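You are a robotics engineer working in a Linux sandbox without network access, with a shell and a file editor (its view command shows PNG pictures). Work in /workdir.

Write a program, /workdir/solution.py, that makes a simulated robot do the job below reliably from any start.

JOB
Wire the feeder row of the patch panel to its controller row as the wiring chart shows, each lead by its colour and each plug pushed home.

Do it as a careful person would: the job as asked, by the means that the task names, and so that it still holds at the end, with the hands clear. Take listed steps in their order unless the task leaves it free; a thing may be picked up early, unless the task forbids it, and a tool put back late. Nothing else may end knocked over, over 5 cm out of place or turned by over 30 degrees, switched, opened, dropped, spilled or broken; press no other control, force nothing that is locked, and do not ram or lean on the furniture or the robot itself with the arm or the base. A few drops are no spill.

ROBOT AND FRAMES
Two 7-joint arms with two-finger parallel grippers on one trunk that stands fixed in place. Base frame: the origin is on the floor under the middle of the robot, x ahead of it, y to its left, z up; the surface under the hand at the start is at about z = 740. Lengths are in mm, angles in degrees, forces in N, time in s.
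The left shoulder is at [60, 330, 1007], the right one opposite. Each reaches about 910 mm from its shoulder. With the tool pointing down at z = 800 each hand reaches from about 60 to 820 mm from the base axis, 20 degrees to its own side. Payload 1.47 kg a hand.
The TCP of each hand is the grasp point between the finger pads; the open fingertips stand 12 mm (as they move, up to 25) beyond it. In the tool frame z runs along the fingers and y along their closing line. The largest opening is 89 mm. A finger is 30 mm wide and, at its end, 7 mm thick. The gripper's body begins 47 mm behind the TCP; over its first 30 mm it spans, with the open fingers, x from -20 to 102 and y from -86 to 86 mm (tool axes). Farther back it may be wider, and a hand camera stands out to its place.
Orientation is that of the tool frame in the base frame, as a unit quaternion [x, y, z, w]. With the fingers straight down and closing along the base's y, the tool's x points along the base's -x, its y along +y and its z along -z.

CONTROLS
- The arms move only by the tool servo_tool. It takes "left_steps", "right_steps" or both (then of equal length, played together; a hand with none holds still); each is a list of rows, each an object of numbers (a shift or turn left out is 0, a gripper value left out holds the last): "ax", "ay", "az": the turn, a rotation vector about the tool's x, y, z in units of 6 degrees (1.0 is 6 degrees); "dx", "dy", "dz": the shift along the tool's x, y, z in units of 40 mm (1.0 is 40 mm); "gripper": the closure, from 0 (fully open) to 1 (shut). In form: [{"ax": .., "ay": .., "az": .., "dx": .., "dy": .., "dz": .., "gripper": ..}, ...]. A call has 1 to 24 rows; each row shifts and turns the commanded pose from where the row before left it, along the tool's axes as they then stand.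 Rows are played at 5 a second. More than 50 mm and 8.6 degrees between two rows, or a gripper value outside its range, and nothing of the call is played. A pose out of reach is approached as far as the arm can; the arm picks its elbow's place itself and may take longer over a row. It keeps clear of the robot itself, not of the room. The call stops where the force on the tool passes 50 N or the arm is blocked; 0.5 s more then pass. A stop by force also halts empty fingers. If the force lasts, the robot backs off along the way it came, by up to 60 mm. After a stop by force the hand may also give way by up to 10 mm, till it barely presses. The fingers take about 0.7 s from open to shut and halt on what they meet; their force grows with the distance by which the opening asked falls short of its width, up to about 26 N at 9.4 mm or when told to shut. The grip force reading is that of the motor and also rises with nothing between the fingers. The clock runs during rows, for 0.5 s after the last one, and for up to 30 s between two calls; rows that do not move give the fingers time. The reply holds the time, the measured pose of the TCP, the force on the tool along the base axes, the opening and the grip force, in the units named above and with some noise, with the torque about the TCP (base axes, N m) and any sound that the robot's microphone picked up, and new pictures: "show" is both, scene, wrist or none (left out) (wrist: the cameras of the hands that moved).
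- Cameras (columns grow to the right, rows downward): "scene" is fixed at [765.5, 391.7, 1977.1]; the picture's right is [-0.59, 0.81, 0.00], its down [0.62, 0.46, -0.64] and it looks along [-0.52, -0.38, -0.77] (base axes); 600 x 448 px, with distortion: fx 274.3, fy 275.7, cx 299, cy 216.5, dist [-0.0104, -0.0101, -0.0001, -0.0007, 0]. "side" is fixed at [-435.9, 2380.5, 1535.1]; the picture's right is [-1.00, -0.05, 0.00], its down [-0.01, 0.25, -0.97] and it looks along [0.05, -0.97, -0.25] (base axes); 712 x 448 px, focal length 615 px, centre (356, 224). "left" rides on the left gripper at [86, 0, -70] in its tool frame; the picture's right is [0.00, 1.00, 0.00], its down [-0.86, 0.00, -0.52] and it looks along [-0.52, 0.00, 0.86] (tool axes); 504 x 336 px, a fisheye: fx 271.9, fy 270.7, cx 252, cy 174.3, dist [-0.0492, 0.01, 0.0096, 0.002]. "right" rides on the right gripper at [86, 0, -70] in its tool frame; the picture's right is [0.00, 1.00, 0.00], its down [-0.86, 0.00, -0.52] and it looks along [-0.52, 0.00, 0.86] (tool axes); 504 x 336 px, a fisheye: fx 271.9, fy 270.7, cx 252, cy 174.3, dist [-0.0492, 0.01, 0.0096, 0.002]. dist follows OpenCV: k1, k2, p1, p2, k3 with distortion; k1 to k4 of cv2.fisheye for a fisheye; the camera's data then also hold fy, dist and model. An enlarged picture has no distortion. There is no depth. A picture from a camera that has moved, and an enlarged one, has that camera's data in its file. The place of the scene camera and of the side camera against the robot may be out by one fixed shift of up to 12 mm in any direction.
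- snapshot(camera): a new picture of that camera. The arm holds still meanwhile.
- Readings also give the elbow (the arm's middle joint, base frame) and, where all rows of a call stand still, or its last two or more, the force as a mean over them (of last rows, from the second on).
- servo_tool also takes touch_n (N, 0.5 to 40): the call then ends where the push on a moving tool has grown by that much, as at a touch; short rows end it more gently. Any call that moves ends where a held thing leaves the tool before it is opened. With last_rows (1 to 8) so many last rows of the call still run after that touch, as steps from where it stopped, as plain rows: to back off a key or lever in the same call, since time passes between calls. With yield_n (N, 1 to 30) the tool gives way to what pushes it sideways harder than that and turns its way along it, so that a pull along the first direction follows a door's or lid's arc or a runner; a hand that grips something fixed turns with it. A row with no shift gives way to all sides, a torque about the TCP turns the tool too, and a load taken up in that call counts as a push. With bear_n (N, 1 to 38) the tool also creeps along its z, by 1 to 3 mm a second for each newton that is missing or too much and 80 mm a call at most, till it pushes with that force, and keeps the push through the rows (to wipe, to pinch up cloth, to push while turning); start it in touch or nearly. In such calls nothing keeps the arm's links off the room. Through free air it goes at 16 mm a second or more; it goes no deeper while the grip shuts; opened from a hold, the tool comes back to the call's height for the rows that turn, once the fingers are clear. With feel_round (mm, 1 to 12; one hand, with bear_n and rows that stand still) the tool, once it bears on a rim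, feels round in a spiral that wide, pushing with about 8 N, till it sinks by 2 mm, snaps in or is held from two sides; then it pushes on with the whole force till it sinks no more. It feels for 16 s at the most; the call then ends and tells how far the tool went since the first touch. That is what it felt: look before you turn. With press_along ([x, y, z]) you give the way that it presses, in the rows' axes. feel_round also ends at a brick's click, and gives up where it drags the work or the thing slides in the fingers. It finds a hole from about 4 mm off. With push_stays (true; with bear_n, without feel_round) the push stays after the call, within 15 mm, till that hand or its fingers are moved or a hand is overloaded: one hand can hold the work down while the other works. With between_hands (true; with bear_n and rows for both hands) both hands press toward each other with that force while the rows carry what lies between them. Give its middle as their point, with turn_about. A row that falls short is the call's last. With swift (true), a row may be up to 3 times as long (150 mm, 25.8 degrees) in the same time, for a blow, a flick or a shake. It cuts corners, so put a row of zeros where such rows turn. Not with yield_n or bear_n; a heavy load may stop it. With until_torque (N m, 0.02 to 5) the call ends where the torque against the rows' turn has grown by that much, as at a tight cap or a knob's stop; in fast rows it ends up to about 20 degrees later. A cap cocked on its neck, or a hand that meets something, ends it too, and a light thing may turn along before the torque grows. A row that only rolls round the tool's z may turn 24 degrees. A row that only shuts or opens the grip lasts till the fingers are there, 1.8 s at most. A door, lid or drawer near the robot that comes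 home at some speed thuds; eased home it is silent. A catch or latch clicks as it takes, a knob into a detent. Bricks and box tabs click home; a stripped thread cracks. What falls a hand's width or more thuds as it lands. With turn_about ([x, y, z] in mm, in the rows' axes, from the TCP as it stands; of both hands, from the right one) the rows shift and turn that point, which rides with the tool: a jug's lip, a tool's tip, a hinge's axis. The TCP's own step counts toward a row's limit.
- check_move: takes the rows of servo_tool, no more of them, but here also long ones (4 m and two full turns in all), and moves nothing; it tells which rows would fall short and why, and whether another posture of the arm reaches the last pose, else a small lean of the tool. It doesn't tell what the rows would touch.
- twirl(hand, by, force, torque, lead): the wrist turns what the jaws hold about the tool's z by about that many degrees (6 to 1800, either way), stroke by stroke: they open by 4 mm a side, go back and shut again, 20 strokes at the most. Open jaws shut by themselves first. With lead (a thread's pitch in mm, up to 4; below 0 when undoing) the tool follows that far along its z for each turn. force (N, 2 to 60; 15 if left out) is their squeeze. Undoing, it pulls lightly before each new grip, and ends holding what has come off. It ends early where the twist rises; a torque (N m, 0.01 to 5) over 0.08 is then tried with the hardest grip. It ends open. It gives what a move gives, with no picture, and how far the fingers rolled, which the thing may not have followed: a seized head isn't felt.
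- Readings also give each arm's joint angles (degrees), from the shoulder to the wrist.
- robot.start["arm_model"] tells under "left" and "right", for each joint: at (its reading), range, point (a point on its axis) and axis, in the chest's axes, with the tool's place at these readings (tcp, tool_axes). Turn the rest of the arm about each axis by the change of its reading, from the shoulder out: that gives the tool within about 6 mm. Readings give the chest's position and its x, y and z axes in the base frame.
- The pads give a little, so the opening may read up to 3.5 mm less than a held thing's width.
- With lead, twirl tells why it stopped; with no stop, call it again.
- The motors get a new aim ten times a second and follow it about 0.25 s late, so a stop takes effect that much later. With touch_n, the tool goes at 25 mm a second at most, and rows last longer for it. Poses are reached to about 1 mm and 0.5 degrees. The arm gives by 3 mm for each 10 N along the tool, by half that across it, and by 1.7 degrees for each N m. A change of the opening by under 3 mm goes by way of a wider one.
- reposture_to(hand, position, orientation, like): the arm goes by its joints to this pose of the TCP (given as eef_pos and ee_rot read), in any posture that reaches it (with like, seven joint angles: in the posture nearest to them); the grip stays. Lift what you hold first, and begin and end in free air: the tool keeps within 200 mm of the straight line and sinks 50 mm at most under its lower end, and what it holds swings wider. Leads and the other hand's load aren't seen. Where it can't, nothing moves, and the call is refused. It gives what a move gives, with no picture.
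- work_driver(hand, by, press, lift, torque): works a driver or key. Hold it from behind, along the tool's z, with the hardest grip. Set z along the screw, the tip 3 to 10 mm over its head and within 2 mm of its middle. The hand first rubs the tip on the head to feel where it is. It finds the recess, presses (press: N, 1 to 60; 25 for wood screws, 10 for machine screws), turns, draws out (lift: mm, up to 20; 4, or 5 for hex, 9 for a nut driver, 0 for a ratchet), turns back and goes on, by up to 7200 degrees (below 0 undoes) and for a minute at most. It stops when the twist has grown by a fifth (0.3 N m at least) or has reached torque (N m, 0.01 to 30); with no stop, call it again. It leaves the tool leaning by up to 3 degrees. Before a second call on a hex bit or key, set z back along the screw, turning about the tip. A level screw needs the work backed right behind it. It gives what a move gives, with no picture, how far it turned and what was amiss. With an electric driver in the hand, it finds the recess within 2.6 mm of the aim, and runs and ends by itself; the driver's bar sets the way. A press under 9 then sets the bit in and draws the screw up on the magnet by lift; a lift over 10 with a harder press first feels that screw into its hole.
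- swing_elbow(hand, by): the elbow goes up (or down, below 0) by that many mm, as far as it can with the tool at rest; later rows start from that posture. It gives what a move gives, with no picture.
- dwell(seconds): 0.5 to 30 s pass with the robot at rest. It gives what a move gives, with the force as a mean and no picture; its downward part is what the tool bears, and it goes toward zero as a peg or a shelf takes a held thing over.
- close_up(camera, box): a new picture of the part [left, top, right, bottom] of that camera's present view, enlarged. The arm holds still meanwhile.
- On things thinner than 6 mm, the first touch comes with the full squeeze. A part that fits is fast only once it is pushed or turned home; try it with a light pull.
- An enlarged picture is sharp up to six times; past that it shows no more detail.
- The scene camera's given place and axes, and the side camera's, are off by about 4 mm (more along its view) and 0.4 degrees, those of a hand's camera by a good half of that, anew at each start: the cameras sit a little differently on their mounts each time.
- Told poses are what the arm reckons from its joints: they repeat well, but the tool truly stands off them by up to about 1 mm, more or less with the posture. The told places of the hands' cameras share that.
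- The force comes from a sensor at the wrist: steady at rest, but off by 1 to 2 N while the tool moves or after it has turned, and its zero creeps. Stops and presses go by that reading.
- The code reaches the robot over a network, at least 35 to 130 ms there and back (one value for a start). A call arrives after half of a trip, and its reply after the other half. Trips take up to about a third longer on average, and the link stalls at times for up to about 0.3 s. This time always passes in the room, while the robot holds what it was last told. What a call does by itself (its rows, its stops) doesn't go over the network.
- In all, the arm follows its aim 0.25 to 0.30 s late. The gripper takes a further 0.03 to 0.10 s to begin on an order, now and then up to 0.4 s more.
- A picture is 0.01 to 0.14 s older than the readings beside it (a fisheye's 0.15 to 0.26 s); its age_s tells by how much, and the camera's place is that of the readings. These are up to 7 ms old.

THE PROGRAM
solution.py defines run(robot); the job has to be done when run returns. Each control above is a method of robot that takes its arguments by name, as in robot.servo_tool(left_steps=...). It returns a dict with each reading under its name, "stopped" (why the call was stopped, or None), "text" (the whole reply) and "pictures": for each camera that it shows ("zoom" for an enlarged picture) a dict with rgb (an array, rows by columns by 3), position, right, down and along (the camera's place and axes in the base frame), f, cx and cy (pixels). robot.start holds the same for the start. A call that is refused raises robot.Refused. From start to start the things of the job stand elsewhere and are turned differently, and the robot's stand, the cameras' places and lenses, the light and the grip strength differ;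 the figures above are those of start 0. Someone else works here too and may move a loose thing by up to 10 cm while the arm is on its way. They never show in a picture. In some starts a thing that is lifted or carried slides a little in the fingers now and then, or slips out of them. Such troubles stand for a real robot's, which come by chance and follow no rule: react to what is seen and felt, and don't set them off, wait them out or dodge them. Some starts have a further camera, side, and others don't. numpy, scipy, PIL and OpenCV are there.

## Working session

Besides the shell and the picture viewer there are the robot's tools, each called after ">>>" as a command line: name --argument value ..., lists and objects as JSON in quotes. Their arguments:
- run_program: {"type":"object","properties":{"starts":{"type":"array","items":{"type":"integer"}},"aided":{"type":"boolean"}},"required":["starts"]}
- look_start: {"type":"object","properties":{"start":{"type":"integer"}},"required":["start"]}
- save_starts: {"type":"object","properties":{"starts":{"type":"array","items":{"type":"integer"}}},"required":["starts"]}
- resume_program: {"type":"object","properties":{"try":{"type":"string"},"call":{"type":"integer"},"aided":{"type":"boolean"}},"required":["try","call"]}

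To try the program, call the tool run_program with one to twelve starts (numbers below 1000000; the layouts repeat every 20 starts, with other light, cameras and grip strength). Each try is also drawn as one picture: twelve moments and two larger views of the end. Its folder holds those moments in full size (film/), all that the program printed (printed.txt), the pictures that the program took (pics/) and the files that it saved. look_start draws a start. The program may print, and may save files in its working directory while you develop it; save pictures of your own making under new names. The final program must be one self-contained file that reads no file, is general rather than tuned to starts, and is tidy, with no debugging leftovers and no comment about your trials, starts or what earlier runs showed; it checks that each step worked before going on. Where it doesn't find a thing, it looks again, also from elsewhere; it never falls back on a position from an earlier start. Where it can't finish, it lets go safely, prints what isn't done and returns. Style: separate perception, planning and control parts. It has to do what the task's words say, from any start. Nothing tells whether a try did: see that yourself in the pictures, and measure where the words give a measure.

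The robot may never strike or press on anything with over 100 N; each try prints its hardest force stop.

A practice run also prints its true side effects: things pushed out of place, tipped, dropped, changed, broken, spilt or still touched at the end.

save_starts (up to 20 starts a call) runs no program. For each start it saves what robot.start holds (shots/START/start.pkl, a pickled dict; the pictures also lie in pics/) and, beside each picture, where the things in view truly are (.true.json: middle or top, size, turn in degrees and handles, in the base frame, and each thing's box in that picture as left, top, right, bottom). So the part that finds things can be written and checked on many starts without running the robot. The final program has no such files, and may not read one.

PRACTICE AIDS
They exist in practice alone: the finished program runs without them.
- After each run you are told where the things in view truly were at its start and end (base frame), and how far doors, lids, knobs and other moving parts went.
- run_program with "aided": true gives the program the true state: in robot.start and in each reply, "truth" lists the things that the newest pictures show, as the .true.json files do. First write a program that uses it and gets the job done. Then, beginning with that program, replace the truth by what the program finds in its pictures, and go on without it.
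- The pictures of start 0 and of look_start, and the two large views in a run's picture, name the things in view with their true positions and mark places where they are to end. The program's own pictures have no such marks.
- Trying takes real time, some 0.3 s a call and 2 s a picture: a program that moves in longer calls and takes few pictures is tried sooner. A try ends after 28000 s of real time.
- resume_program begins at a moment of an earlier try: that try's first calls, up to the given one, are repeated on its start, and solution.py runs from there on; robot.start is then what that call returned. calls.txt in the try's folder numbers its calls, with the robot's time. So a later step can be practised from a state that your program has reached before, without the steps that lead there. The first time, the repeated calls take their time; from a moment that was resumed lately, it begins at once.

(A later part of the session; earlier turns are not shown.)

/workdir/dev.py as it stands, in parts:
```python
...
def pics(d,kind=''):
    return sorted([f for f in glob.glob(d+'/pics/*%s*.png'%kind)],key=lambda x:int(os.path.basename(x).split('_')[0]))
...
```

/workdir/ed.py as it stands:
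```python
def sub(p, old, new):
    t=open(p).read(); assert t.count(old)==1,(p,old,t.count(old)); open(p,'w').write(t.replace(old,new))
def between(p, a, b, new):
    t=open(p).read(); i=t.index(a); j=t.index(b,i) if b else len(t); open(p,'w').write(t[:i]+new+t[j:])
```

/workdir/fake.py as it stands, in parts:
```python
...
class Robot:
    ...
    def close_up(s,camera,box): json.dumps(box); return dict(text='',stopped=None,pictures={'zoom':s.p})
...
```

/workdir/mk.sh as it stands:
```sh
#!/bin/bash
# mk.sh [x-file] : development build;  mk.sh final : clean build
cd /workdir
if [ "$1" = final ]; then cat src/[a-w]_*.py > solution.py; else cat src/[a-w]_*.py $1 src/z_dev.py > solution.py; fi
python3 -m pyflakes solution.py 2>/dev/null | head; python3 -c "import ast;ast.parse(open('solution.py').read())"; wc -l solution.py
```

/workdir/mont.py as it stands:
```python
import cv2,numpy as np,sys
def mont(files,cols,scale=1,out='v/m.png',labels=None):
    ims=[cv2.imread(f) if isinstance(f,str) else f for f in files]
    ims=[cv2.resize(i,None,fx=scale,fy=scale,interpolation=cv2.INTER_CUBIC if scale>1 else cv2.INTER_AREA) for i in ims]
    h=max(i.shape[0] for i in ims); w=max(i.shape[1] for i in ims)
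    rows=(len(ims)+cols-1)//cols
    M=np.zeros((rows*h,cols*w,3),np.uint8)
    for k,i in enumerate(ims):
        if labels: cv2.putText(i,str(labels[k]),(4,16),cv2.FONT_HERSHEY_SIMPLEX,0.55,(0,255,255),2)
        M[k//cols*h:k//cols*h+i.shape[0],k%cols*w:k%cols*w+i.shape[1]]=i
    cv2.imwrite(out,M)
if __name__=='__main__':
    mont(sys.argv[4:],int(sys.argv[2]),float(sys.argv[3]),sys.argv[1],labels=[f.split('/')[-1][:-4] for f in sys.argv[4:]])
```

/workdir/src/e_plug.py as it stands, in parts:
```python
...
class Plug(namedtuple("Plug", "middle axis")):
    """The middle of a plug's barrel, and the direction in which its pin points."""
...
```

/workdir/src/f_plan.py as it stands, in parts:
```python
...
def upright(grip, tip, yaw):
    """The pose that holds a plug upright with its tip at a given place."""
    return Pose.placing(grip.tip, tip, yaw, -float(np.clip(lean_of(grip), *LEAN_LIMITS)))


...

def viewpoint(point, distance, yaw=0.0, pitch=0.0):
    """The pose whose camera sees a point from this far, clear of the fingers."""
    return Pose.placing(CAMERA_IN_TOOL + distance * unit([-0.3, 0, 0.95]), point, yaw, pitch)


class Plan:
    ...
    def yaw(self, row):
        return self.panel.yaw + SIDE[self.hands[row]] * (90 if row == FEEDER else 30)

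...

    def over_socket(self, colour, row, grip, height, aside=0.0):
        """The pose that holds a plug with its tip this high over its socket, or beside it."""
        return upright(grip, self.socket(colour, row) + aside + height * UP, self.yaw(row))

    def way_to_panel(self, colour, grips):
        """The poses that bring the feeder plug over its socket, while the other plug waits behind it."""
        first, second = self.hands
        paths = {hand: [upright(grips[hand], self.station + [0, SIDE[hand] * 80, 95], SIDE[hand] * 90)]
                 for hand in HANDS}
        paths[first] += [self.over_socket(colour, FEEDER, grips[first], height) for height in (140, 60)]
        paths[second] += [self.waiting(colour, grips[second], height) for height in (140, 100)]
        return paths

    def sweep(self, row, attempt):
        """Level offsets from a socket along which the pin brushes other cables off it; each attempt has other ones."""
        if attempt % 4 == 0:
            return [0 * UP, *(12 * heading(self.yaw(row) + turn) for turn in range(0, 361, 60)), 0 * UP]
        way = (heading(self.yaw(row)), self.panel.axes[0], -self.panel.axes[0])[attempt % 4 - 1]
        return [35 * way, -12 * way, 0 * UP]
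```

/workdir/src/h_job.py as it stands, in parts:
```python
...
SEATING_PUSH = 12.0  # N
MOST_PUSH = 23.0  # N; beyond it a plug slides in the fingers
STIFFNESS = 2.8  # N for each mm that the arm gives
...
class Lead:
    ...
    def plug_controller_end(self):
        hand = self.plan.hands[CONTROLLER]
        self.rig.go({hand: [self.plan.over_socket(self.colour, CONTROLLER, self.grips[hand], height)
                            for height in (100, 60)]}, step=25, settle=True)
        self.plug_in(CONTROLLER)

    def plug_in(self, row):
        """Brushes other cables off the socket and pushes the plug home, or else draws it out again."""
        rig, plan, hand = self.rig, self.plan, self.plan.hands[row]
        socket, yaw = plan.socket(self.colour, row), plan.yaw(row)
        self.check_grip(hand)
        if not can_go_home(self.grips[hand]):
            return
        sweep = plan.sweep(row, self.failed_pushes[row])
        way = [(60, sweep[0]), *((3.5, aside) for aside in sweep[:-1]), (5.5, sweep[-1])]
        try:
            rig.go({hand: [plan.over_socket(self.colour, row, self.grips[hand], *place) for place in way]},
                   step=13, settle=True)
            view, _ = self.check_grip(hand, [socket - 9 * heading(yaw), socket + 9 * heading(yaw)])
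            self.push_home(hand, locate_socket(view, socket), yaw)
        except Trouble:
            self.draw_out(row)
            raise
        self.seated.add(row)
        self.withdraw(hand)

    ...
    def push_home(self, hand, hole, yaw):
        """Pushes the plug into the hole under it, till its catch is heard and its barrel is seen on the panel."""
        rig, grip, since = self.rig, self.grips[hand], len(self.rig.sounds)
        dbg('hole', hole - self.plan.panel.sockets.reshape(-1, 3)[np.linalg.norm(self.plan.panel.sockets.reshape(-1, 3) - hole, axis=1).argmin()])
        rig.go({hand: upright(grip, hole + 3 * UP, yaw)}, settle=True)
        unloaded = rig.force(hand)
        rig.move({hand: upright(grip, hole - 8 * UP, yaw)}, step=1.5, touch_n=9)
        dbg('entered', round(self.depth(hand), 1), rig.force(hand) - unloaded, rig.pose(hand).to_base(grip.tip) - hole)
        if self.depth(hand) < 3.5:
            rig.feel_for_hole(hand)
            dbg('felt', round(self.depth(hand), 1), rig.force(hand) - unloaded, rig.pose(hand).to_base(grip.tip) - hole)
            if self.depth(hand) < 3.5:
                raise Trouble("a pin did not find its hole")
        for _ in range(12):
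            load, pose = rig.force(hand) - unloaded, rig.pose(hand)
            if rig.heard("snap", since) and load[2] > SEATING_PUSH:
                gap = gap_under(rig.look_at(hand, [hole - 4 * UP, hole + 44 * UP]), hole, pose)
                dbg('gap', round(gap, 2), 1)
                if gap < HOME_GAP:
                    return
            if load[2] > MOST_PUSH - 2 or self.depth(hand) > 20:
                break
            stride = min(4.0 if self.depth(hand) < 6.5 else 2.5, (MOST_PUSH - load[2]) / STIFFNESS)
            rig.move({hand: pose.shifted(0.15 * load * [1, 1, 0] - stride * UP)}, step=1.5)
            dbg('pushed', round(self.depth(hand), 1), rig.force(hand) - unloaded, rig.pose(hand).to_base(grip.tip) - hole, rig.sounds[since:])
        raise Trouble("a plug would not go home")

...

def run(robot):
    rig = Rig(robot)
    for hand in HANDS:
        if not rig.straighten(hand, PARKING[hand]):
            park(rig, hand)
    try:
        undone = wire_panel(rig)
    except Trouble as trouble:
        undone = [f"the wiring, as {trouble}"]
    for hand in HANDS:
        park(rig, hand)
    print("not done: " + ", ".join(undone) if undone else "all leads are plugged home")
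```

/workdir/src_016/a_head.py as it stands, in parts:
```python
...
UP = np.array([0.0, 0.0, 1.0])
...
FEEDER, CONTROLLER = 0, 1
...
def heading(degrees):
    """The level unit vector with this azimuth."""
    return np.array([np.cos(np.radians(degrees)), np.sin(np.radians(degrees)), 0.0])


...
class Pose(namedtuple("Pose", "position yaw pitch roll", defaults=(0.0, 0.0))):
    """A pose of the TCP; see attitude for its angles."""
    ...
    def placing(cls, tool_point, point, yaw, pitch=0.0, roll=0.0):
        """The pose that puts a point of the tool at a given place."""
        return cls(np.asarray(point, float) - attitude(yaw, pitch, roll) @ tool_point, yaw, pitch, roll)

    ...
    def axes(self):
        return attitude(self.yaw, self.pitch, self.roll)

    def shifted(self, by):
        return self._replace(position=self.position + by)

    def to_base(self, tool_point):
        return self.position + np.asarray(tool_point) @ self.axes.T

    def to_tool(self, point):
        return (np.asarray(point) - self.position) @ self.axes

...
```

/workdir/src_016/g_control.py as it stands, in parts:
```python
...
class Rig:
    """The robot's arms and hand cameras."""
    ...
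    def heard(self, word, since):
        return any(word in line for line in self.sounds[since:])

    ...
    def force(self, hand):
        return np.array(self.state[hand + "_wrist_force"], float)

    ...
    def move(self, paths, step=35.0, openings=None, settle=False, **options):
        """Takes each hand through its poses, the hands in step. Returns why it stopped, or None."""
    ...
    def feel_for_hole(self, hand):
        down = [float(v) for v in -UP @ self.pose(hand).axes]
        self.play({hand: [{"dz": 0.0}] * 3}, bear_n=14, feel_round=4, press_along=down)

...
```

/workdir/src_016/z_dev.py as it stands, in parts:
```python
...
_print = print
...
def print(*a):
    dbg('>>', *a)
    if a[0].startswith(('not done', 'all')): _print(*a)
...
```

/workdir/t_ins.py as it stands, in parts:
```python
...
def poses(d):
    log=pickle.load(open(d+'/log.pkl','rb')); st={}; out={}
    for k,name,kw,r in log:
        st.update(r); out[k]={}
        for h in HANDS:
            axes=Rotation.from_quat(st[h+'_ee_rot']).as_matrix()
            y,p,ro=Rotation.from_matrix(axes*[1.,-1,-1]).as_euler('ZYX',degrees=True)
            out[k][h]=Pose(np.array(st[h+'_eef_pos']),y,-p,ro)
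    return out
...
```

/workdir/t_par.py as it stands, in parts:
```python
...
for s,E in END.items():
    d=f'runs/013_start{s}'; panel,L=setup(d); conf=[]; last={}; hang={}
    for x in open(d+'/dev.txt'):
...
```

```bash
cd /workdir && python3 - <<'P'
from ed import *
sub('src/f_plan.py','''def viewpoint(''','''def rocking(pose, pivot):
    """Poses that rock the hand once round a point, and end in the given pose."""
    return [Pose.placing(pose.to_tool(pivot), pivot, pose.yaw, pose.pitch + pitch, pose.roll + roll)
            for pitch, roll in ((1.5, 0), (3, 0), (2, 1.5), (0, 2), (-2, 1.5), (-3, 0), (-2, -1.5), (0, -2), (0, 0))]


def viewpoint(''')
sub('src/h_job.py','''            rig.move({hand: pose.shifted(0.15 * load * [1, 1, 0] - stride * UP)}, step=1.5)
''','''            goal = pose.shifted(0.15 * load * [1, 1, 0] - stride * UP)
            sticks = load[2] > STICKING_PUSH and not rig.heard("snap", since)
            rig.move({hand: [goal, *rocking(goal, hole - 5 * UP)] if sticks else goal}, step=1.5, settle=sticks)
''')
sub('src/h_job.py','''MOST_PUSH = 23.0''','''STICKING_PUSH = 15.0  # N
MOST_PUSH = 23.0''')
P
python3 t_ins.py 16 >/dev/null; python3 t_ins.py 15 > /dev/null
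cat > gen_rock.py <<'P'
import pickle,numpy as np,re
cases={}
for run,s,n0,call in ((16,39,381,386),(16,32,283,287),(16,45,475,481),(15,27,342,345)):
    C=pickle.load(open(f'ins{run}.pkl','rb'))
    c=[c for c in C if c['d'].endswith(f'start{s}') and c['held'][-1]['n']==n0][0]
    log={k:r for k,_,_,r in pickle.load(open(c['d']+'/log.pkl','rb'))}
    h=c['hand']
    cases[round(log[call]['time'])]=dict(hand=h,hole=c['hole'].tolist(),top=float(c['socket'][2]),grip=[g.tolist() for g in c['held'][-1]['grip']],unloaded=log[n0+1][h+'_wrist_force'],yaw=float(c['held'][-1]['pose'][1]))
    print(run,s,call,log[call]['time'],[ (x[0],x[1],x[2].tolist()) for x in c['steps']])
open('src/x_rock.py','w').write('CASES = '+repr(cases)+'''
def run(robot):
    c = CASES[min(CASES, key=lambda t: abs(t - robot.start['time']))]
    rig = Rig.__new__(Rig); rig.robot = robot; rig.state = robot.start; rig.sounds = []; hand = c['hand']; rig.yaws = {hand: c['yaw']}
    hole, grip, unloaded, since = np.array(c['hole']), Plug(*map(np.array, c['grip'])), np.array(c['unloaded']), 0
    depth = lambda: c['top'] - rig.pose(hand).to_base(grip.tip)[2]
    for _ in range(12):
        load, pose = rig.force(hand) - unloaded, rig.pose(hand)
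        _print(round(depth(), 1), load, pose.to_base(grip.tip) - hole, rig.sounds)
        if rig.heard("snap", since) and load[2] > SEATING_PUSH: break
        if load[2] > MOST_PUSH - 2 or depth() > 20: break
        stride = min(4.0 if depth() < 6.5 else 2.5, (MOST_PUSH - load[2]) / STIFFNESS)
        goal = pose.shifted(0.15 * load * [1, 1, 0] - stride * UP)
        sticks = load[2] > 12 and not rig.heard("snap", since)
        rig.move({hand: [goal, *rocking(goal, hole - 5 * UP)] if sticks else goal}, step=1.5, settle=sticks)
''')
P
python3 gen_rock.py; ./mk.sh src/x_rock.py; sed -n 384,388p runs/016_start39/calls.txt | cut -c1-150; grep -n "#38[4-8] " runs/016_start39/dev.txt | cut -c1-100
```

```text
16 39 386 578.2 [('entered', 1.2, [-0.2, -0.3, 1.2]), ('felt', 9.7, [-0.4, 0.3, 0.9]), ('pushed', 9.7, [-1.0, -0.4, 5.9]), ('pushed', 9.8, [-3.1, -1.9, 13.9]), ('pushed', 10.1, [-3.4, -1.0, 17.9]), ('pushed', 10.8, [-3.4, -2.4, 22.3])]
16 32 287 471.7 [('entered', 5.5, [-2.4, 1.1, 5.2]), ('pushed', 9.2, [-3.2, 0.9, 6.7]), ('pushed', 9.7, [-2.9, 0.5, 12.4]), ('pushed', 10.3, [-4.0, -0.6, 17.5]), ('pushed', 11.0, [-3.3, -1.5, 20.4]), ('pushed', 11.7, [-4.1, -0.2, 23.8])]
16 45 481 727.4 [('entered', 6.7, [-1.2, 0.5, 2.5]), ('pushed', 9.3, [-1.1, 1.9, 2.1]), ('pushed', 10.3, [-1.8, -0.3, 6.6]), ('pushed', 11.4, [-2.8, -1.7, 10.0]), ('pushed', 12.9, [-2.4, -0.3, 12.0]), ('pushed', 13.8, [-2.9, -0.8, 15.4]), ('pushed', 14.3, [-3.0, -2.0, 21.5])]
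15 27 345 574.6 [('entered', -0.3, [0.3, 0.0, 0.9]), ('felt', 10.4, [-0.4, -0.1, 1.1]), ('pushed', 10.4, [-2.0, 1.2, 7.7]), ('pushed', 10.5, [-3.4, 2.3, 12.8]), ('pushed', 10.7, [-3.3, 2.3, 15.9]), ('pushed', 11.8, [-4.0, 2.2, 21.4])]
1532 solution.py
384 576.3 s servo_tool
385 577.2 s servo_tool
386 578.2 s servo_tool
387 579.2 s servo_tool
388 580.2 s servo_tool
641:  #384 t=576.3 servo R n=3 {'bear_n': 14, 'feel_round': 4} p=[370.7, -97.2, 820.6] F=[-0.7, 0.2,
644:  #385 t=577.2 servo R n=2  p=[370.8, -97.2, 820.6] F=[-1.3, -0.5, 5.8] op=14.0 J=[10, 18, 11, 1
646:  #386 t=578.2 servo R n=2  p=[371.0, -97.2, 820.4] F=[-3.4, -2.0, 13.8] op=14.0 J=[10, 18, 11, 
648:  #387 t=579.2 servo R n=2  p=[371.0, -97.3, 820.1] F=[-3.7, -1.1, 17.8] op=14.0 J=[10, 18, 11, 
650:  #388 t=580.2 servo R n=2  p=[370.9, -97.0, 819.4] F=[-3.7, -2.5, 22.2] op=14.0 J=[10, 18, 11, 
```

>>> resume_program --try "016_start39" --call 386

```text
start 39: the program ran to its end; ended at 587 s after 3 calls; force stops 0; side effects: patch green lead b is still touched; patch yellow lead is still touched; picture: runs/017_start39/film.png
truly, at the start (base frame, mm): red lead middle [448.0, -237.0, 743.0]; red plug middle [486.0, -317.0, 747.0], turned -167.0 degrees; red plug middle [447.0, -325.0, 747.0], turned -167.0 degrees; blue lead middle [343.0, 124.0, 743.0]; blue plug middle [254.0, 135.0, 747.0], turned 60.0 degrees; blue plug middle [274.0, 169.0, 747.0], turned 60.0 degrees; yellow lead middle [578.0, -260.0, 743.0]; yellow plug middle [569.0, -347.0, 747.0], turned 161.0 degrees; yellow plug middle [532.0, -334.0, 747.0], turned 161.0 degrees; green lead middle [460.0, 78.0, 743.0]; green plug middle [446.0, 165.0, 747.0], turned -4.0 degrees; green plug middle [486.0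, 163.0, 747.0], turned -4.0 degrees; white lead middle [512.0, -70.0, 744.0]; white plug middle [528.0, -157.0, 747.0], turned 178.0 degrees; white plug middle [488.0, -155.0, 747.0], turned 178.0 degrees; orange lead middle [407.0, -403.0, 743.0]
truly, at the end (base frame, mm): red lead middle [448.0, -237.0, 743.0]; red plug middle [486.0, -317.0, 747.0], turned -167.0 degrees; red plug middle [447.0, -325.0, 747.0], turned -167.0 degrees; blue lead middle [343.0, 124.0, 743.0]; blue plug middle [254.0, 135.0, 747.0], turned 60.0 degrees; blue plug middle [274.0, 169.0, 747.0], turned 60.0 degrees; yellow lead middle [336.0, -119.0, 823.0]; yellow plug middle [292.0, -135.0, 791.0], turned -13.0 degrees; yellow plug middle [358.0, -45.0, 791.0], turned -118.0 degrees; green lead middle [303.0, -84.0, 865.0]; green plug middle [292.0, -45.0, 791.0], turned -7.0 degrees; green plug middle [359.0, -90.0, 791.0], turned -105.0 degrees; white lead middle [336.0, -208.0, 811.0]; white plug middle [292.0, -225.0, 791.0], turned -11.0 degrees; white plug middle [358.0, -135.0, 791.0], turned -117.0 degrees; orange lead middle [294.0, -162.0, 836.0]
9.8 [-3.1 -1.9 13.9] [ -1.26   0.54 -10.06] []
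12.0 [-3.3  0.5 13.8] [ -2.03   1.23 -12.27] []
16.1 [-3.1  2.2  8. ] [ -3.4    2.27 -16.32] ['heard: snap']
16.1 [-4.1 -0.2 16.2] [ -3.33   2.27 -16.32] ['heard: snap']
```

>>> resume_program --try "016_start45" --call 481

```text
start 45: the program ran to its end; ended at 747 s after 7 calls; force stops 0; side effects: patch purple lead a is still touched; patch purple lead b is still touched; picture: runs/018_start45/film.png
truly, at the start (base frame, mm): red lead middle [452.0, 6.0, 743.0]; red plug middle [468.0, -81.0, 747.0], turned 177.0 degrees; red plug middle [428.0, -79.0, 747.0], turned 177.0 degrees; blue lead middle [394.0, 336.0, 743.0]; blue plug middle [309.0, 361.0, 747.0], turned 61.0 degrees; blue plug middle [329.0, 395.0, 747.0], turned 61.0 degrees; yellow lead middle [486.0, -89.0, 743.0]; yellow plug middle [504.0, -165.0, 747.0], turned -163.0 degrees; yellow plug middle [466.0, -177.0, 747.0], turned -163.0 degrees; green lead middle [505.0, 220.0, 743.0]; green plug middle [453.0, 292.0, 747.0], turned 23.0 degrees; green plug middle [490.0, 307.0, 747.0], turned 23.0 degrees; white lead middle [430.0, 219.0, 743.0]; white plug middle [484.0, 154.0, 747.0], turned -146.0 degrees; white plug middle [450.0, 131.0, 747.0], turned -146.0 degrees; orange lead middle [427.0, -127.0, 751.0]
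truly, at the end (base frame, mm): red lead middle [301.0, 242.0, 863.0]; red plug middle [358.0, 245.0, 791.0], turned -75.0 degrees; red plug middle [292.0, 200.0, 791.0], turned 177.0 degrees; blue lead middle [328.0, 262.0, 827.0]; blue plug middle [358.0, 200.0, 791.0], turned -61.0 degrees; blue plug middle [292.0, 245.0, 791.0], turned -166.0 degrees; yellow lead middle [303.0, 129.0, 855.0]; yellow plug middle [358.0, 155.0, 791.0], turned -114.0 degrees; yellow plug middle [292.0, 65.0, 791.0], turned 153.0 degrees; green lead middle [328.0, 173.0, 829.0]; green plug middle [358.0, 110.0, 791.0], turned -67.0 degrees; green plug middle [292.0, 155.0, 791.0], turned -165.0 degrees; white lead middle [431.0, 219.0, 743.0]; white plug middle [483.0, 153.0, 747.0], turned -147.0 degrees; white plug middle [450.0, 131.0, 747.0], turned -146.0 degrees; orange lead middle [308.0, 46.0, 805.0]
13.0 [-2.4 -0.3 12. ] [ -0.15   0.53 -13.75] []
14.0 [-2.9 -0.8 15.4] [ -0.05   0.73 -14.75] []
14.5 [-1.8 -0.3 18.7] [ -0.15   2.48 -15.25] []
15.6 [-2.3 -0.5 20.7] [ -0.08   2.75 -16.34] []
16.8 [-2.5 -0.9 21. ] [  0.04   2.84 -17.63] []
17.3 [ 0.1  0.8 17.3] [  0.01   2.85 -18.05] []
18.6 [-1.8  0.7 19.8] [  0.16   3.1  -19.42] []
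20.2 [-0.5 -0.3 19.3] [ -0.06   3.02 -20.93] []
```

```bash
cd /workdir && python3 - <<'P'
from ed import *
sub('src/h_job.py','''sticks = load[2] > STICKING_PUSH and not rig.heard("snap", since)''','''sticks = load[2] > SEATING_PUSH and self.depth(hand) < 12.5 and not rig.heard("snap", since)''')
sub('src/h_job.py','''STICKING_PUSH = 15.0  # N
''','')
import pickle,numpy as np
c=[c for c in pickle.load(open('ins16.pkl','rb')) if c['d'].endswith('start45') and c['held'][-1]['n']==475][0]
d=dict(hand=c['hand'],hole=c['hole'].tolist(),socket=c['socket'].tolist(),grip=[g.tolist() for g in c['held'][-1]['grip']],yaw=float(c['held'][-1]['pose'][1]))
box=[l for l in open(c['d']+'/dev.txt') if l.startswith('  #475')][0]; box=box[box.index('['):].strip()
open('src/x_sweep.py','w').write('c = '+repr(d)+'\nBOX = '+box+'''
def run(robot):
    rig = Rig.__new__(Rig); rig.robot = robot; rig.state = robot.start; rig.sounds = []; hand = c['hand']; yaw = c['yaw']; rig.yaws = {hand: yaw}
    socket, grip = np.array(c['socket']), Plug(*map(np.array, c['grip']))
    def go(*places):
        rig.move({hand: [upright(grip, socket + a * heading(yaw) + b * heading(yaw + 90) + h * UP, yaw) for a, b, h in places]}, step=13, settle=True)
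        robot.close_up(camera=hand, box=[152, 60, 352, 260]); _print(places[-1], rig.force(hand))
    go((35, 0, 60), (35, 0, 2)); go((0, 0, 2)); go((-20, 0, 2)); go((0, 0, 2)); go((0, 0, 5.5))
    go((0, 0, 40), (0, 0, 2)); go((0, 30, 2)); go((0, 0, 2)); go((0, -30, 2)); go((0, 0, 2)); go((35, 0, 2)); go((0, 0, 2))
''')
print(d,box)
P
./mk.sh src/x_sweep.py
```

```text
{'hand': 'right', 'hole': [291.352759804676, 21.09473889370806, 781.29], 'socket': [291.142759804676, 20.664738893708062, 780.51], 'grip': [[2.84, 1.23, 22.32], [0.5682251598730388, 0.0069986676582603005, 0.8228433546783183]], 'yaw': -90.25866993338673} [170, 129, 330, 289]
1526 solution.py
```

>>> resume_program --try "016_start45" --call 473

```text
start 45: the program ran to its end; ended at 737 s after 24 calls; force stops 0; side effects: patch purple lead a is still touched; patch purple lead b is still touched; picture: runs/019_start45/film.png
truly, at the start (base frame, mm): red lead middle [452.0, 6.0, 743.0]; red plug middle [468.0, -81.0, 747.0], turned 177.0 degrees; red plug middle [428.0, -79.0, 747.0], turned 177.0 degrees; blue lead middle [394.0, 336.0, 743.0]; blue plug middle [309.0, 361.0, 747.0], turned 61.0 degrees; blue plug middle [329.0, 395.0, 747.0], turned 61.0 degrees; yellow lead middle [486.0, -89.0, 743.0]; yellow plug middle [504.0, -165.0, 747.0], turned -163.0 degrees; yellow plug middle [466.0, -177.0, 747.0], turned -163.0 degrees; green lead middle [505.0, 220.0, 743.0]; green plug middle [453.0, 292.0, 747.0], turned 23.0 degrees; green plug middle [490.0, 307.0, 747.0], turned 23.0 degrees; white lead middle [430.0, 219.0, 743.0]; white plug middle [484.0, 154.0, 747.0], turned -146.0 degrees; white plug middle [450.0, 131.0, 747.0], turned -146.0 degrees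; orange lead middle [427.0, -127.0, 751.0]
truly, at the end (base frame, mm): red lead middle [301.0, 242.0, 863.0]; red plug middle [358.0, 245.0, 791.0], turned -75.0 degrees; red plug middle [292.0, 200.0, 791.0], turned 177.0 degrees; blue lead middle [328.0, 262.0, 827.0]; blue plug middle [358.0, 200.0, 791.0], turned -61.0 degrees; blue plug middle [292.0, 245.0, 791.0], turned -166.0 degrees; yellow lead middle [303.0, 129.0, 855.0]; yellow plug middle [358.0, 155.0, 791.0], turned -114.0 degrees; yellow plug middle [292.0, 65.0, 791.0], turned 153.0 degrees; green lead middle [328.0, 173.0, 829.0]; green plug middle [358.0, 110.0, 791.0], turned -67.0 degrees; green plug middle [292.0, 155.0, 791.0], turned -165.0 degrees; white lead middle [431.0, 219.0, 743.0]; white plug middle [483.0, 153.0, 747.0], turned -147.0 degrees; white plug middle [450.0, 131.0, 747.0], turned -146.0 degrees; orange lead middle [311.0, 47.0, 809.0]
(35, 0, 2) [0.1 0.  0.4]
(0, 0, 2) [ 0.1 -0.1 -0.1]
(-20, 0, 2) [-0.2  0.1  0.3]
(0, 0, 2) [0.  0.2 0.6]
(0, 0, 5.5) [-0.1  0.1  0. ]
(0, 0, 2) [0.2 0.  2.2]
(0, 30, 2) [-0.5 -0.2  0.1]
(0, 0, 2) [0.1 0.2 0.5]
(0, -30, 2) [0.2 0.  0.3]
(0, 0, 2) [ 0.1 -0.1  0.2]
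(35, 0, 2) [ 0.  -0.2  0.2]
(0, 0, 2) [ 0.  -0.3  0.3]
```

```bash
cd /workdir && python3 - <<'P'
from dev import *
f=[x for x in pics('runs/019_start45') if 'zoom' in x][-12:]
mont([cv2.imread(x) for x in f],4,0.75,'v/a.png',[os.path.basename(x)[:3] for x in f])
P
```

```text
(no output)
```

View /workdir/v/a.png

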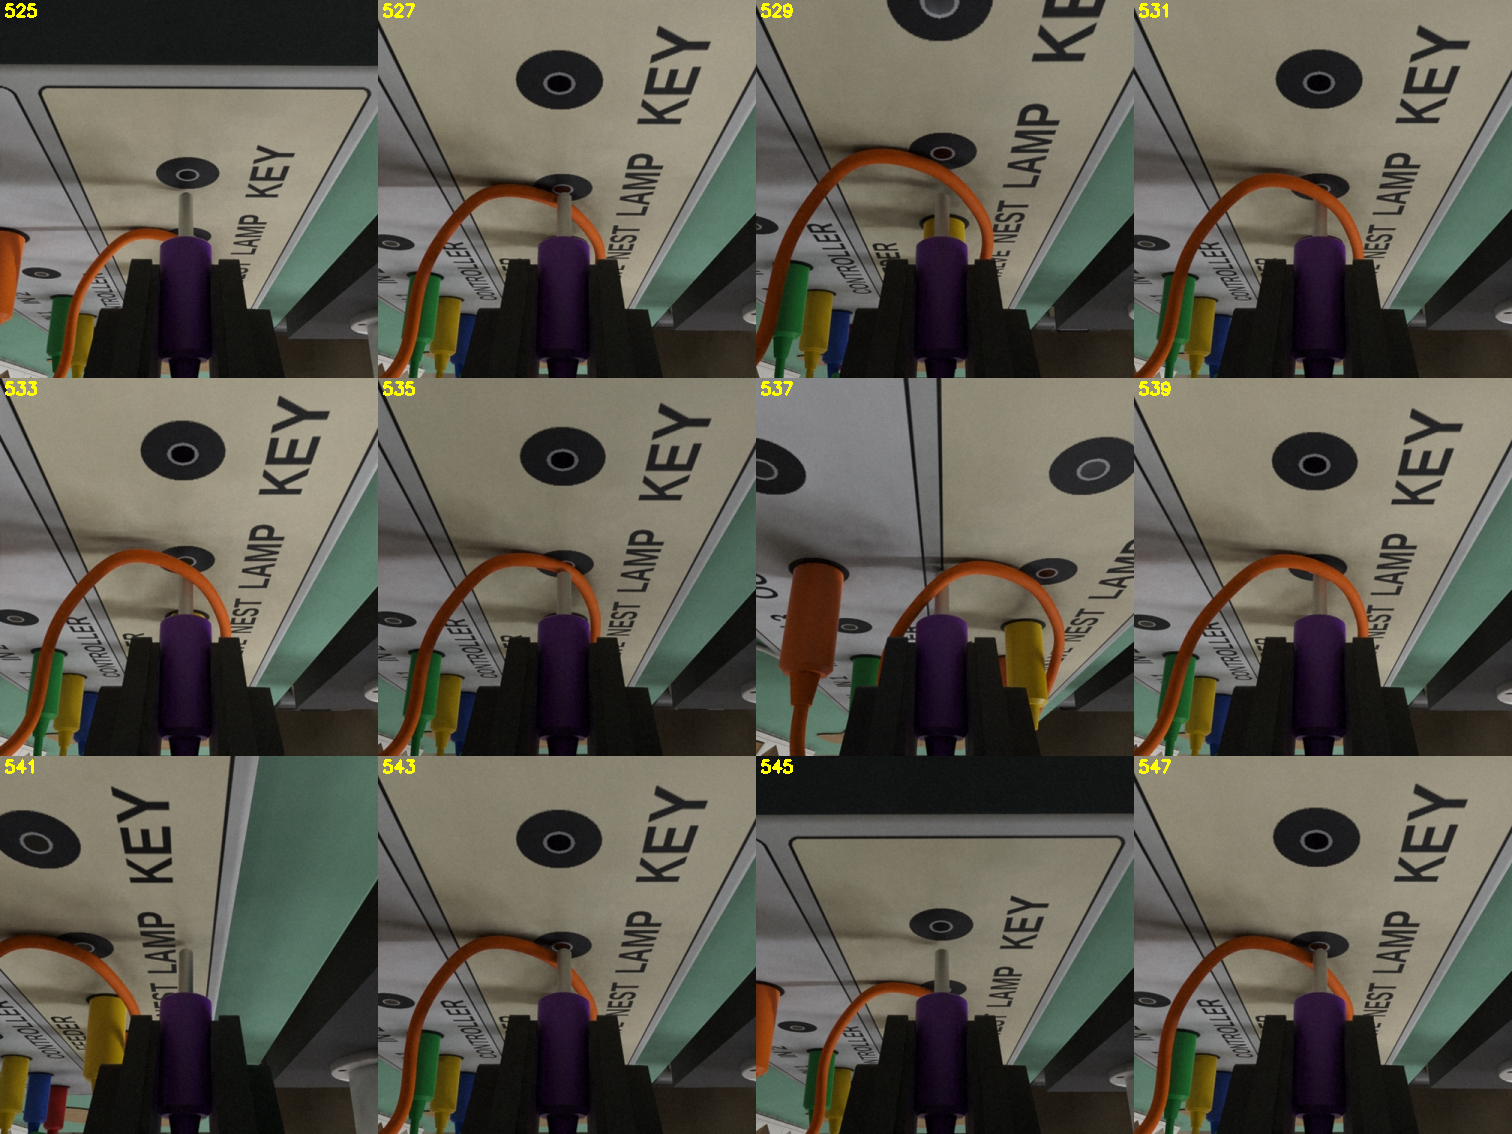

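```bash
cd /workdir && python3 - <<'P'
t=open('src/x_sweep.py').read()
t=t[:t.index("    go((35, 0, 60)")]+'''    hole = socket + [0, 0, 0.7]
    depth = lambda: socket[2] - rig.pose(hand).to_base(grip.tip)[2]
    for a, b in ((35, 0), (15, -25), (25, 20), (35, 0)):
        go((a, b, 60), (a, b, 2.5), (0, 0, 2.5))
        unloaded = rig.force(hand); since = len(rig.sounds)
        rig.move({hand: upright(grip, hole - 8 * UP, yaw)}, step=1.5, touch_n=9)
        if depth() < 3.5: rig.feel_for_hole(hand); _print('felt')
        for _ in range(12):
            load, pose = rig.force(hand) - unloaded, rig.pose(hand)
            _print(round(depth(), 1), load, rig.sounds[since:])
            if rig.heard("snap", since) and load[2] > SEATING_PUSH: break
            if load[2] > MOST_PUSH - 4 or depth() > 20: break
            stride = min(4.0 if depth() < 6.5 else 2.5, (MOST_PUSH - 3 - load[2]) / STIFFNESS)
            rig.move({hand: pose.shifted(0.15 * load * [1, 1, 0] - stride * UP)}, step=1.5)
        robot.close_up(camera=hand, box=[152, 60, 352, 260])
        pose = rig.pose(hand)
        rig.move({hand: pose.shifted(25 * UP)}, step=4)
        rig.move({hand: pose.shifted(70 * UP)}, step=25, settle=True)
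'''
open('src/x_sweep2.py','w').write(t)
P
./mk.sh src/x_sweep2.py
```

```text
1542 solution.py
```

>>> resume_program --try "016_start45" --call 473

```text
start 45: the program ran to its end; ended at 782 s after 45 calls; force stops 0; side effects: patch purple lead a is still touched; patch purple lead b is still touched; picture: runs/020_start45/film.png
truly, at the start (base frame, mm): red lead middle [452.0, 6.0, 743.0]; red plug middle [468.0, -81.0, 747.0], turned 177.0 degrees; red plug middle [428.0, -79.0, 747.0], turned 177.0 degrees; blue lead middle [394.0, 336.0, 743.0]; blue plug middle [309.0, 361.0, 747.0], turned 61.0 degrees; blue plug middle [329.0, 395.0, 747.0], turned 61.0 degrees; yellow lead middle [486.0, -89.0, 743.0]; yellow plug middle [504.0, -165.0, 747.0], turned -163.0 degrees; yellow plug middle [466.0, -177.0, 747.0], turned -163.0 degrees; green lead middle [505.0, 220.0, 743.0]; green plug middle [453.0, 292.0, 747.0], turned 23.0 degrees; green plug middle [490.0, 307.0, 747.0], turned 23.0 degrees; white lead middle [430.0, 219.0, 743.0]; white plug middle [484.0, 154.0, 747.0], turned -146.0 degrees; white plug middle [450.0, 131.0, 747.0], turned -146.0 degrees; orange lead middle [427.0, -127.0, 751.0]
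truly, at the end (base frame, mm): red lead middle [301.0, 242.0, 863.0]; red plug middle [358.0, 245.0, 791.0], turned -75.0 degrees; red plug middle [292.0, 200.0, 791.0], turned 177.0 degrees; blue lead middle [328.0, 262.0, 827.0]; blue plug middle [358.0, 200.0, 791.0], turned -61.0 degrees; blue plug middle [292.0, 245.0, 791.0], turned -166.0 degrees; yellow lead middle [303.0, 129.0, 855.0]; yellow plug middle [358.0, 155.0, 791.0], turned -114.0 degrees; yellow plug middle [292.0, 65.0, 791.0], turned 153.0 degrees; green lead middle [328.0, 173.0, 829.0]; green plug middle [358.0, 110.0, 791.0], turned -67.0 degrees; green plug middle [292.0, 155.0, 791.0], turned -165.0 degrees; white lead middle [431.0, 219.0, 743.0]; white plug middle [483.0, 153.0, 747.0], turned -147.0 degrees; white plug middle [450.0, 131.0, 747.0], turned -146.0 degrees; orange lead middle [310.0, 47.0, 809.0]
(0, 0, 2.5) [ 0.  -0.3  0.4]
5.9 [-1.6  1.7  3. ] []
9.2 [-1.5  1.   3.9] []
10.7 [-2.4  0.2  7.6] []
11.6 [-2.6 -0.4 10.9] []
13.0 [-2.8 -1.1 12.5] []
14.4 [-3.9 -2.2 17. ] ['heard: snap']
(0, 0, 2.5) [-0.1  0.  -0.1]
5.7 [-1.4  0.8  4.1] []
9.2 [-1.1  0.9  5.2] []
10.5 [-1.9 -0.2  7.5] []
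11.9 [-2.  -0.9 11.6] []
13.2 [-2.6 -0.8 13.5] []
14.5 [-3.2 -2.  17.5] ['heard: snap']
(0, 0, 2.5) [0.1 0.1 0. ]
5.8 [-1.5  1.   3.2] []
9.7 [-1.4  0.6  4.8] []
10.7 [-0.8  0.1  7.8] []
11.8 [-1.3 -0.2 10. ] []
13.3 [-2.3 -0.8 12.8] []
14.9 [-3.3 -1.9 15.9] ['heard: snap']
(0, 0, 2.5) [-0.2 -0.2  0.1]
felt
14.4 [ 0.2 -0.2  0.4] []
14.4 [-1.  -1.3  4.7] []
14.4 [-3.4 -3.9 13.3] []
14.3 [-3.  -4.7 17.3] []
14.5 [-3.6 -3.6 18.7] []
14.8 [-2.7 -3.8 20.2] []
```

```bash
cd /workdir && python3 - <<'P'
from dev import *
f=[x for x in pics('runs/020_start45') if 'zoom' in x][-8:]
mont([cv2.imread(x) for x in f],4,0.75,'v/a.png',[os.path.basename(x)[:3] for x in f])
P
```

```text
(no output)
```

View /workdir/v/a.png

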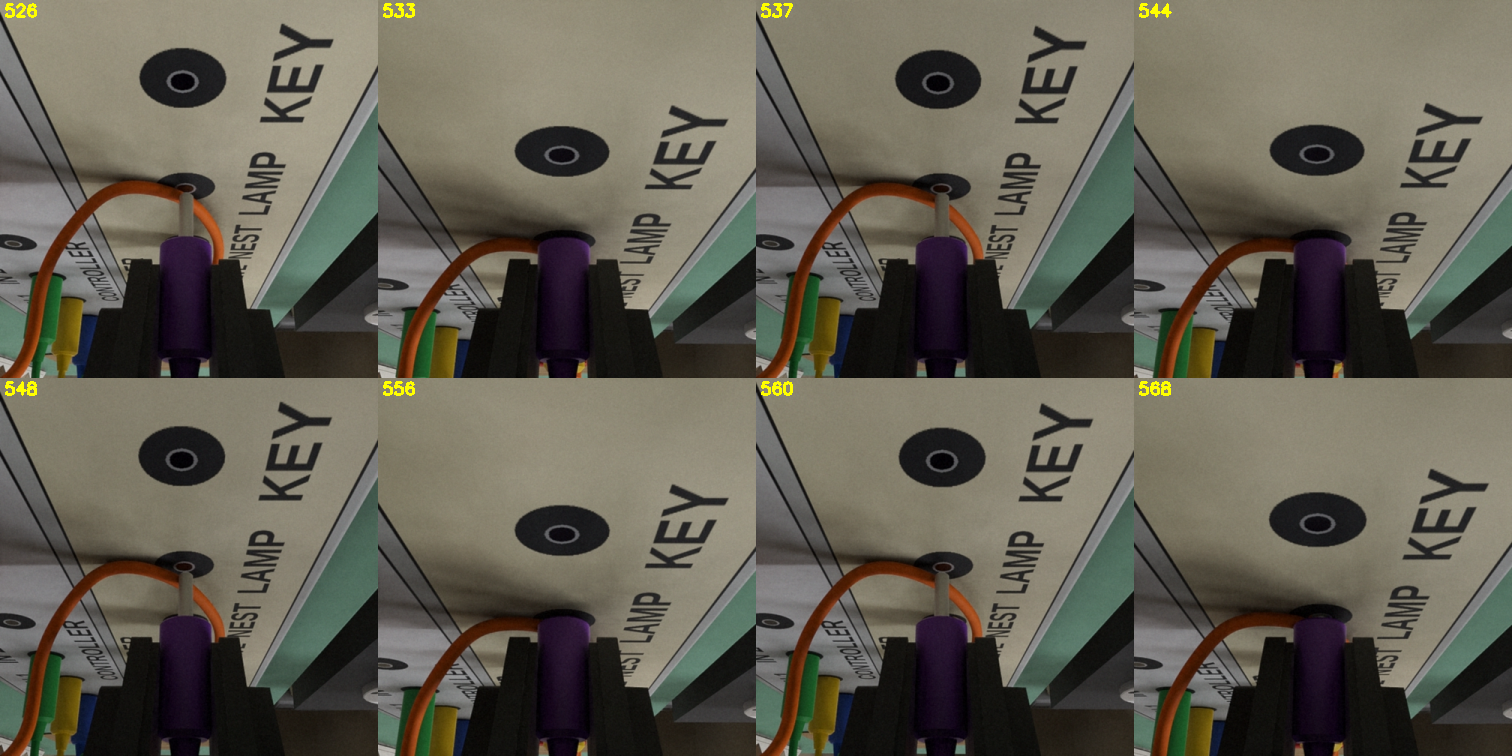

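```bash
cd /workdir && python3 - <<'P'
from ed import *
between('src/f_plan.py','    def sweep(self',None,'''    def sweep(self, row, attempt):
        """The way of the pin's tip down to a socket, as offsets from it, that brushes other cables off the socket.

        A slack cable is cleared by a circle. One that springs back is held off by coming in low from one side.
        """
        free, outward = heading(self.yaw(row)), (1 if row == CONTROLLER else -1) * self.panel.axes[0]
        if attempt % 5 == 0:
            circle = [12 * heading(self.yaw(row) + turn) + 3.5 * UP for turn in range(0, 361, 60)]
            return [60 * UP, 3.5 * UP, *circle, 5.5 * UP]
        start = 35 * (free, outward, free, -outward)[attempt % 5 - 1]
        return [start + 60 * UP, start + 2.5 * UP, 2.5 * UP]
''')
between('src/f_plan.py','    def over_socket(self','    def way_to_panel','''    def over_socket(self, colour, row, grip, offset):
        """The pose that holds a plug with its tip at this offset from its socket."""
        return upright(grip, self.socket(colour, row) + offset, self.yaw(row))

''')
sub('src/f_plan.py','self.over_socket(colour, FEEDER, grips[first], height)','self.over_socket(colour, FEEDER, grips[first], height * UP)')
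sub('src/h_job.py','self.plan.over_socket(self.colour, CONTROLLER, self.grips[hand], height)','self.plan.over_socket(self.colour, CONTROLLER, self.grips[hand], height * UP)')
sub('src/h_job.py','''        sweep = plan.sweep(row, self.failed_pushes[row])
        way = [(60, sweep[0]), *((3.5, aside) for aside in sweep[:-1]), (5.5, sweep[-1])]
        try:
            rig.go({hand: [plan.over_socket(self.colour, row, self.grips[hand], *place) for place in way]},
                   step=13, settle=True)
''','''        way = [plan.over_socket(self.colour, row, self.grips[hand], offset)
               for offset in plan.sweep(row, self.failed_pushes[row])]
        try:
            rig.go({hand: way}, step=13, settle=True)
''')
P
sed -n 55,95p src/c_panel.py; ./pm.sh 16 39 4 0.8 164 172 174 189; ./lg.sh 16 48 green | grep -v "zoom" | head -60
```

```text
    return best


def fit_socket(view, guess, search=6.0):
    """Middle and radius of a socket's dark disc on the level of the guess, or None."""
    level = Map(view, guess, (search + 14, search + 14), 0.5)
    grey = level.rgb.mean(-1)
    score = 1 - ring_mean(grey, 8, 16) / (ring_mean(grey, 20, 24) + 10)
    score[np.linalg.norm(level.points - guess, axis=-1) > search] = 0
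    if score.max() < 0.25:
        return None
    middle = level.place(np.unravel_index(score.argmax(), score.shape))
    spokes = np.array([heading(a) for a in np.arange(0, 360, 5)])
    radii = np.arange(-3, 3.01, 0.1) + SOCKET_RADIUS
    design = np.column_stack([spokes[:, :2], np.ones(len(spokes))])
    for _ in range(2):
        pixels = view.project(middle + spokes[:, None] * radii[:, None])
        rise = ndimage.gaussian_filter1d(view.sample(pixels).mean(-1), 3, order=1, mode="nearest")
        where, strength = crest(rise)
        found = radii[0] + 0.1 * where
        usable = view.inside(pixels).all(1) & (strength > 0.25 * np.percentile(strength, 75))
        if usable.mean() < 0.6:
            return None
        fit = least_squares(lambda x: (design @ x - found)[usable], [0, 0, SOCKET_RADIUS],
                            loss="cauchy", f_scale=0.15)
        middle = middle + [*fit.x[:2], 0]
    if np.sum(np.abs(fit.fun) < 0.5) < 0.55 * len(spokes) or abs(fit.x[2] - SOCKET_RADIUS) > 1.0:
        return None
    return middle, fit.x[2]


def sight_sockets(view, panel):
    """The pixel of each free socket that the picture shows, by row and column."""
    sights = {}
    for index in np.ndindex(2, COLUMNS):
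        if view.inside(view.project(panel.sockets[index]), 10):
            disc = fit_socket(view, panel.sockets[index], 9.0)
            if disc is not None:
                sights[index] = view.project(disc[0])
    return sights

167 STEP green set []
167 candidate green 1.0 [501.5 285.4 747.8] [0. 1. 0.]
170 confirm [508.8 285.9 747.2] [0.21 0.98 0.02] 0.96 0.26
171 confirm [462.3 289.2 747.3] [0.08 1. 0.02] 0.96 0.2
172 confirm [476.7 209.9 747.7] [ 0.71 -0.7 -0.01] 0.31 0.38
172 pick left 1.0 [462.3 289.2 747.3] [0.08 1. 0.02] [0.92 1.02 -0.01 0.09 1.97 2.23]
174 confirm [463.6 289.2 747.2] [ 0.07 1. -0. ] 1.0 0.19
177 STEP green set ['left']
181 hanging [500.4 9.24 885.2] [-0. -0.08 -1. ]
186  near [498.6 3.82 889. ] [ 0. -0.05 -1. ] 0.86
188 >> green lead: the right fingers closed to 0 mm not on a plug
191 STEP green set ['left']
194 hanging [495.0 -5.64 892.7] [-0.01 -0.05 -1. ]
199  near [493.7 -10.3 895.7] [ 0. -0.03 -1. ] 0.97
202 held right [ 1.11 0.57 29.4] 37.9 tip [19.5 0.26 53.1] 0.54
202 STEP green set ['left' 'right']
206 hanging [497.3 13.2 852.4] [-0.07 -0.14 -0.99]
211  near [496.6 9.66 855.8] [-0.06 -0.08 -0.99] 0.86
214 held right [-3.79 0.52 22.3] 33.6 tip [12.8 0.05 47.3] 0.73
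214 STEP green set ['left' 'right']
218 hanging [498.4 15.6 848.7] [-0.07 -0.16 -0.98]
223  near [497.3 9.79 854.2] [-0.06 -0.14 -0.99] 0.88
226 held right [-3.6 0.57 19.1] 32.1 tip [12.3 0.95 44.5] 0.72
226 STEP green set ['left' 'right']
230 hanging [497.6 14.7 850.5] [-0.07 -0.15 -0.99]
235  near [496.5 10.0 854.7] [-0.07 -0.14 -0.99] 0.85
238 held right [-6.27 0.87 21.0] 32.7 tip [ 9.93 1.03 46.3] 0.62
238 STEP green set ['left' 'right']
242 hanging [497.1 14.6 849.2] [-0.09 -0.18 -0.98]
247  near [496.1 9.29 854.0] [-0.07 -0.15 -0.99] 0.89
250 held right [-6.62 0.47 23.4] 34.7 tip [10.4 0.76 48.1 ] 0.82
250 STEP green set ['left' 'right']
254 hanging [496.8 12.5 850.6] [-0.07 -0.14 -0.99]
259  near [496.6 9.74 853.8] [-0.08 -0.15 -0.99] 0.89
262 held right [-4.04 0.27 18.5] 34.6 tip [12.9 -0.12 43.2] 0.64
262 STEP green set ['left' 'right']
266 hanging [492.5 10.7 846.2 ] [-0.1 -0.13 -0.99]
271  near [491.4 3.42 852.7] [-0.1 -0.15 -0.98] 0.88
274 held right [-8.25 -0.01 17.6] 36.3 tip [ 9.53 -0.03 41.8 ] 0.41
274 STEP green set ['left']
278 hanging [471.3 -13.6 834.1] [ 0.1 0.14 -0.99]
283  near [472.0 -2.6 844.5] [ 0.09 0.1 -0.99] 0.98
286 held left [ 1.81 0.34 24.2] 34.4 tip [18.7 0.18 49. ] 0.81
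286 STEP green set []
287  ['heard: thud' 'stopped in row 3 right hand: the held thing left the tool; the commanded pose is now the measured one']
287 >> green lead: a move was stopped: stopped in row 3 right hand: the held thing left the tool; the commanded pose is now the measured one
290 STEP green set []
293 hanging [510.3 37.9 868.8] [-0.26 -0. -0.97]
296  near [509.4 37.1 869.4] [-0.36 -0.34 -0.87] 0.75
298 >> green lead: the right fingers closed to 0 mm not on a plug
302 STEP green set []
305 hanging [526.9 0.63 864.1] [-0.62 0.01 -0.79]
310  near [525.3 -3.24 867.7] [-0.6 0.03 -0.8 ] 0.82
313 held right [ 4.78 0.82 24.7] 38.1 tip [23.2 1.39 48.3] 0.71
313 STEP green set []
316 held right [ 5.13 0.84 24.1] 40.8 tip [24.7 1.45 46.8] 0.87
318 held right [ 4.95 1.01 24.8] 41.1 tip [24.6 1.61 47.4] 0.93
318 hole [-0.52 -0.26 -0.58]
320 entered 8.0 [-0.2 -0.3 0.7] [-0.31 -0.44 -7.37]
321 pushed 9.7 [-1.1 -2.5 4.2] [-0.21 -0.44 -9.07] []
```

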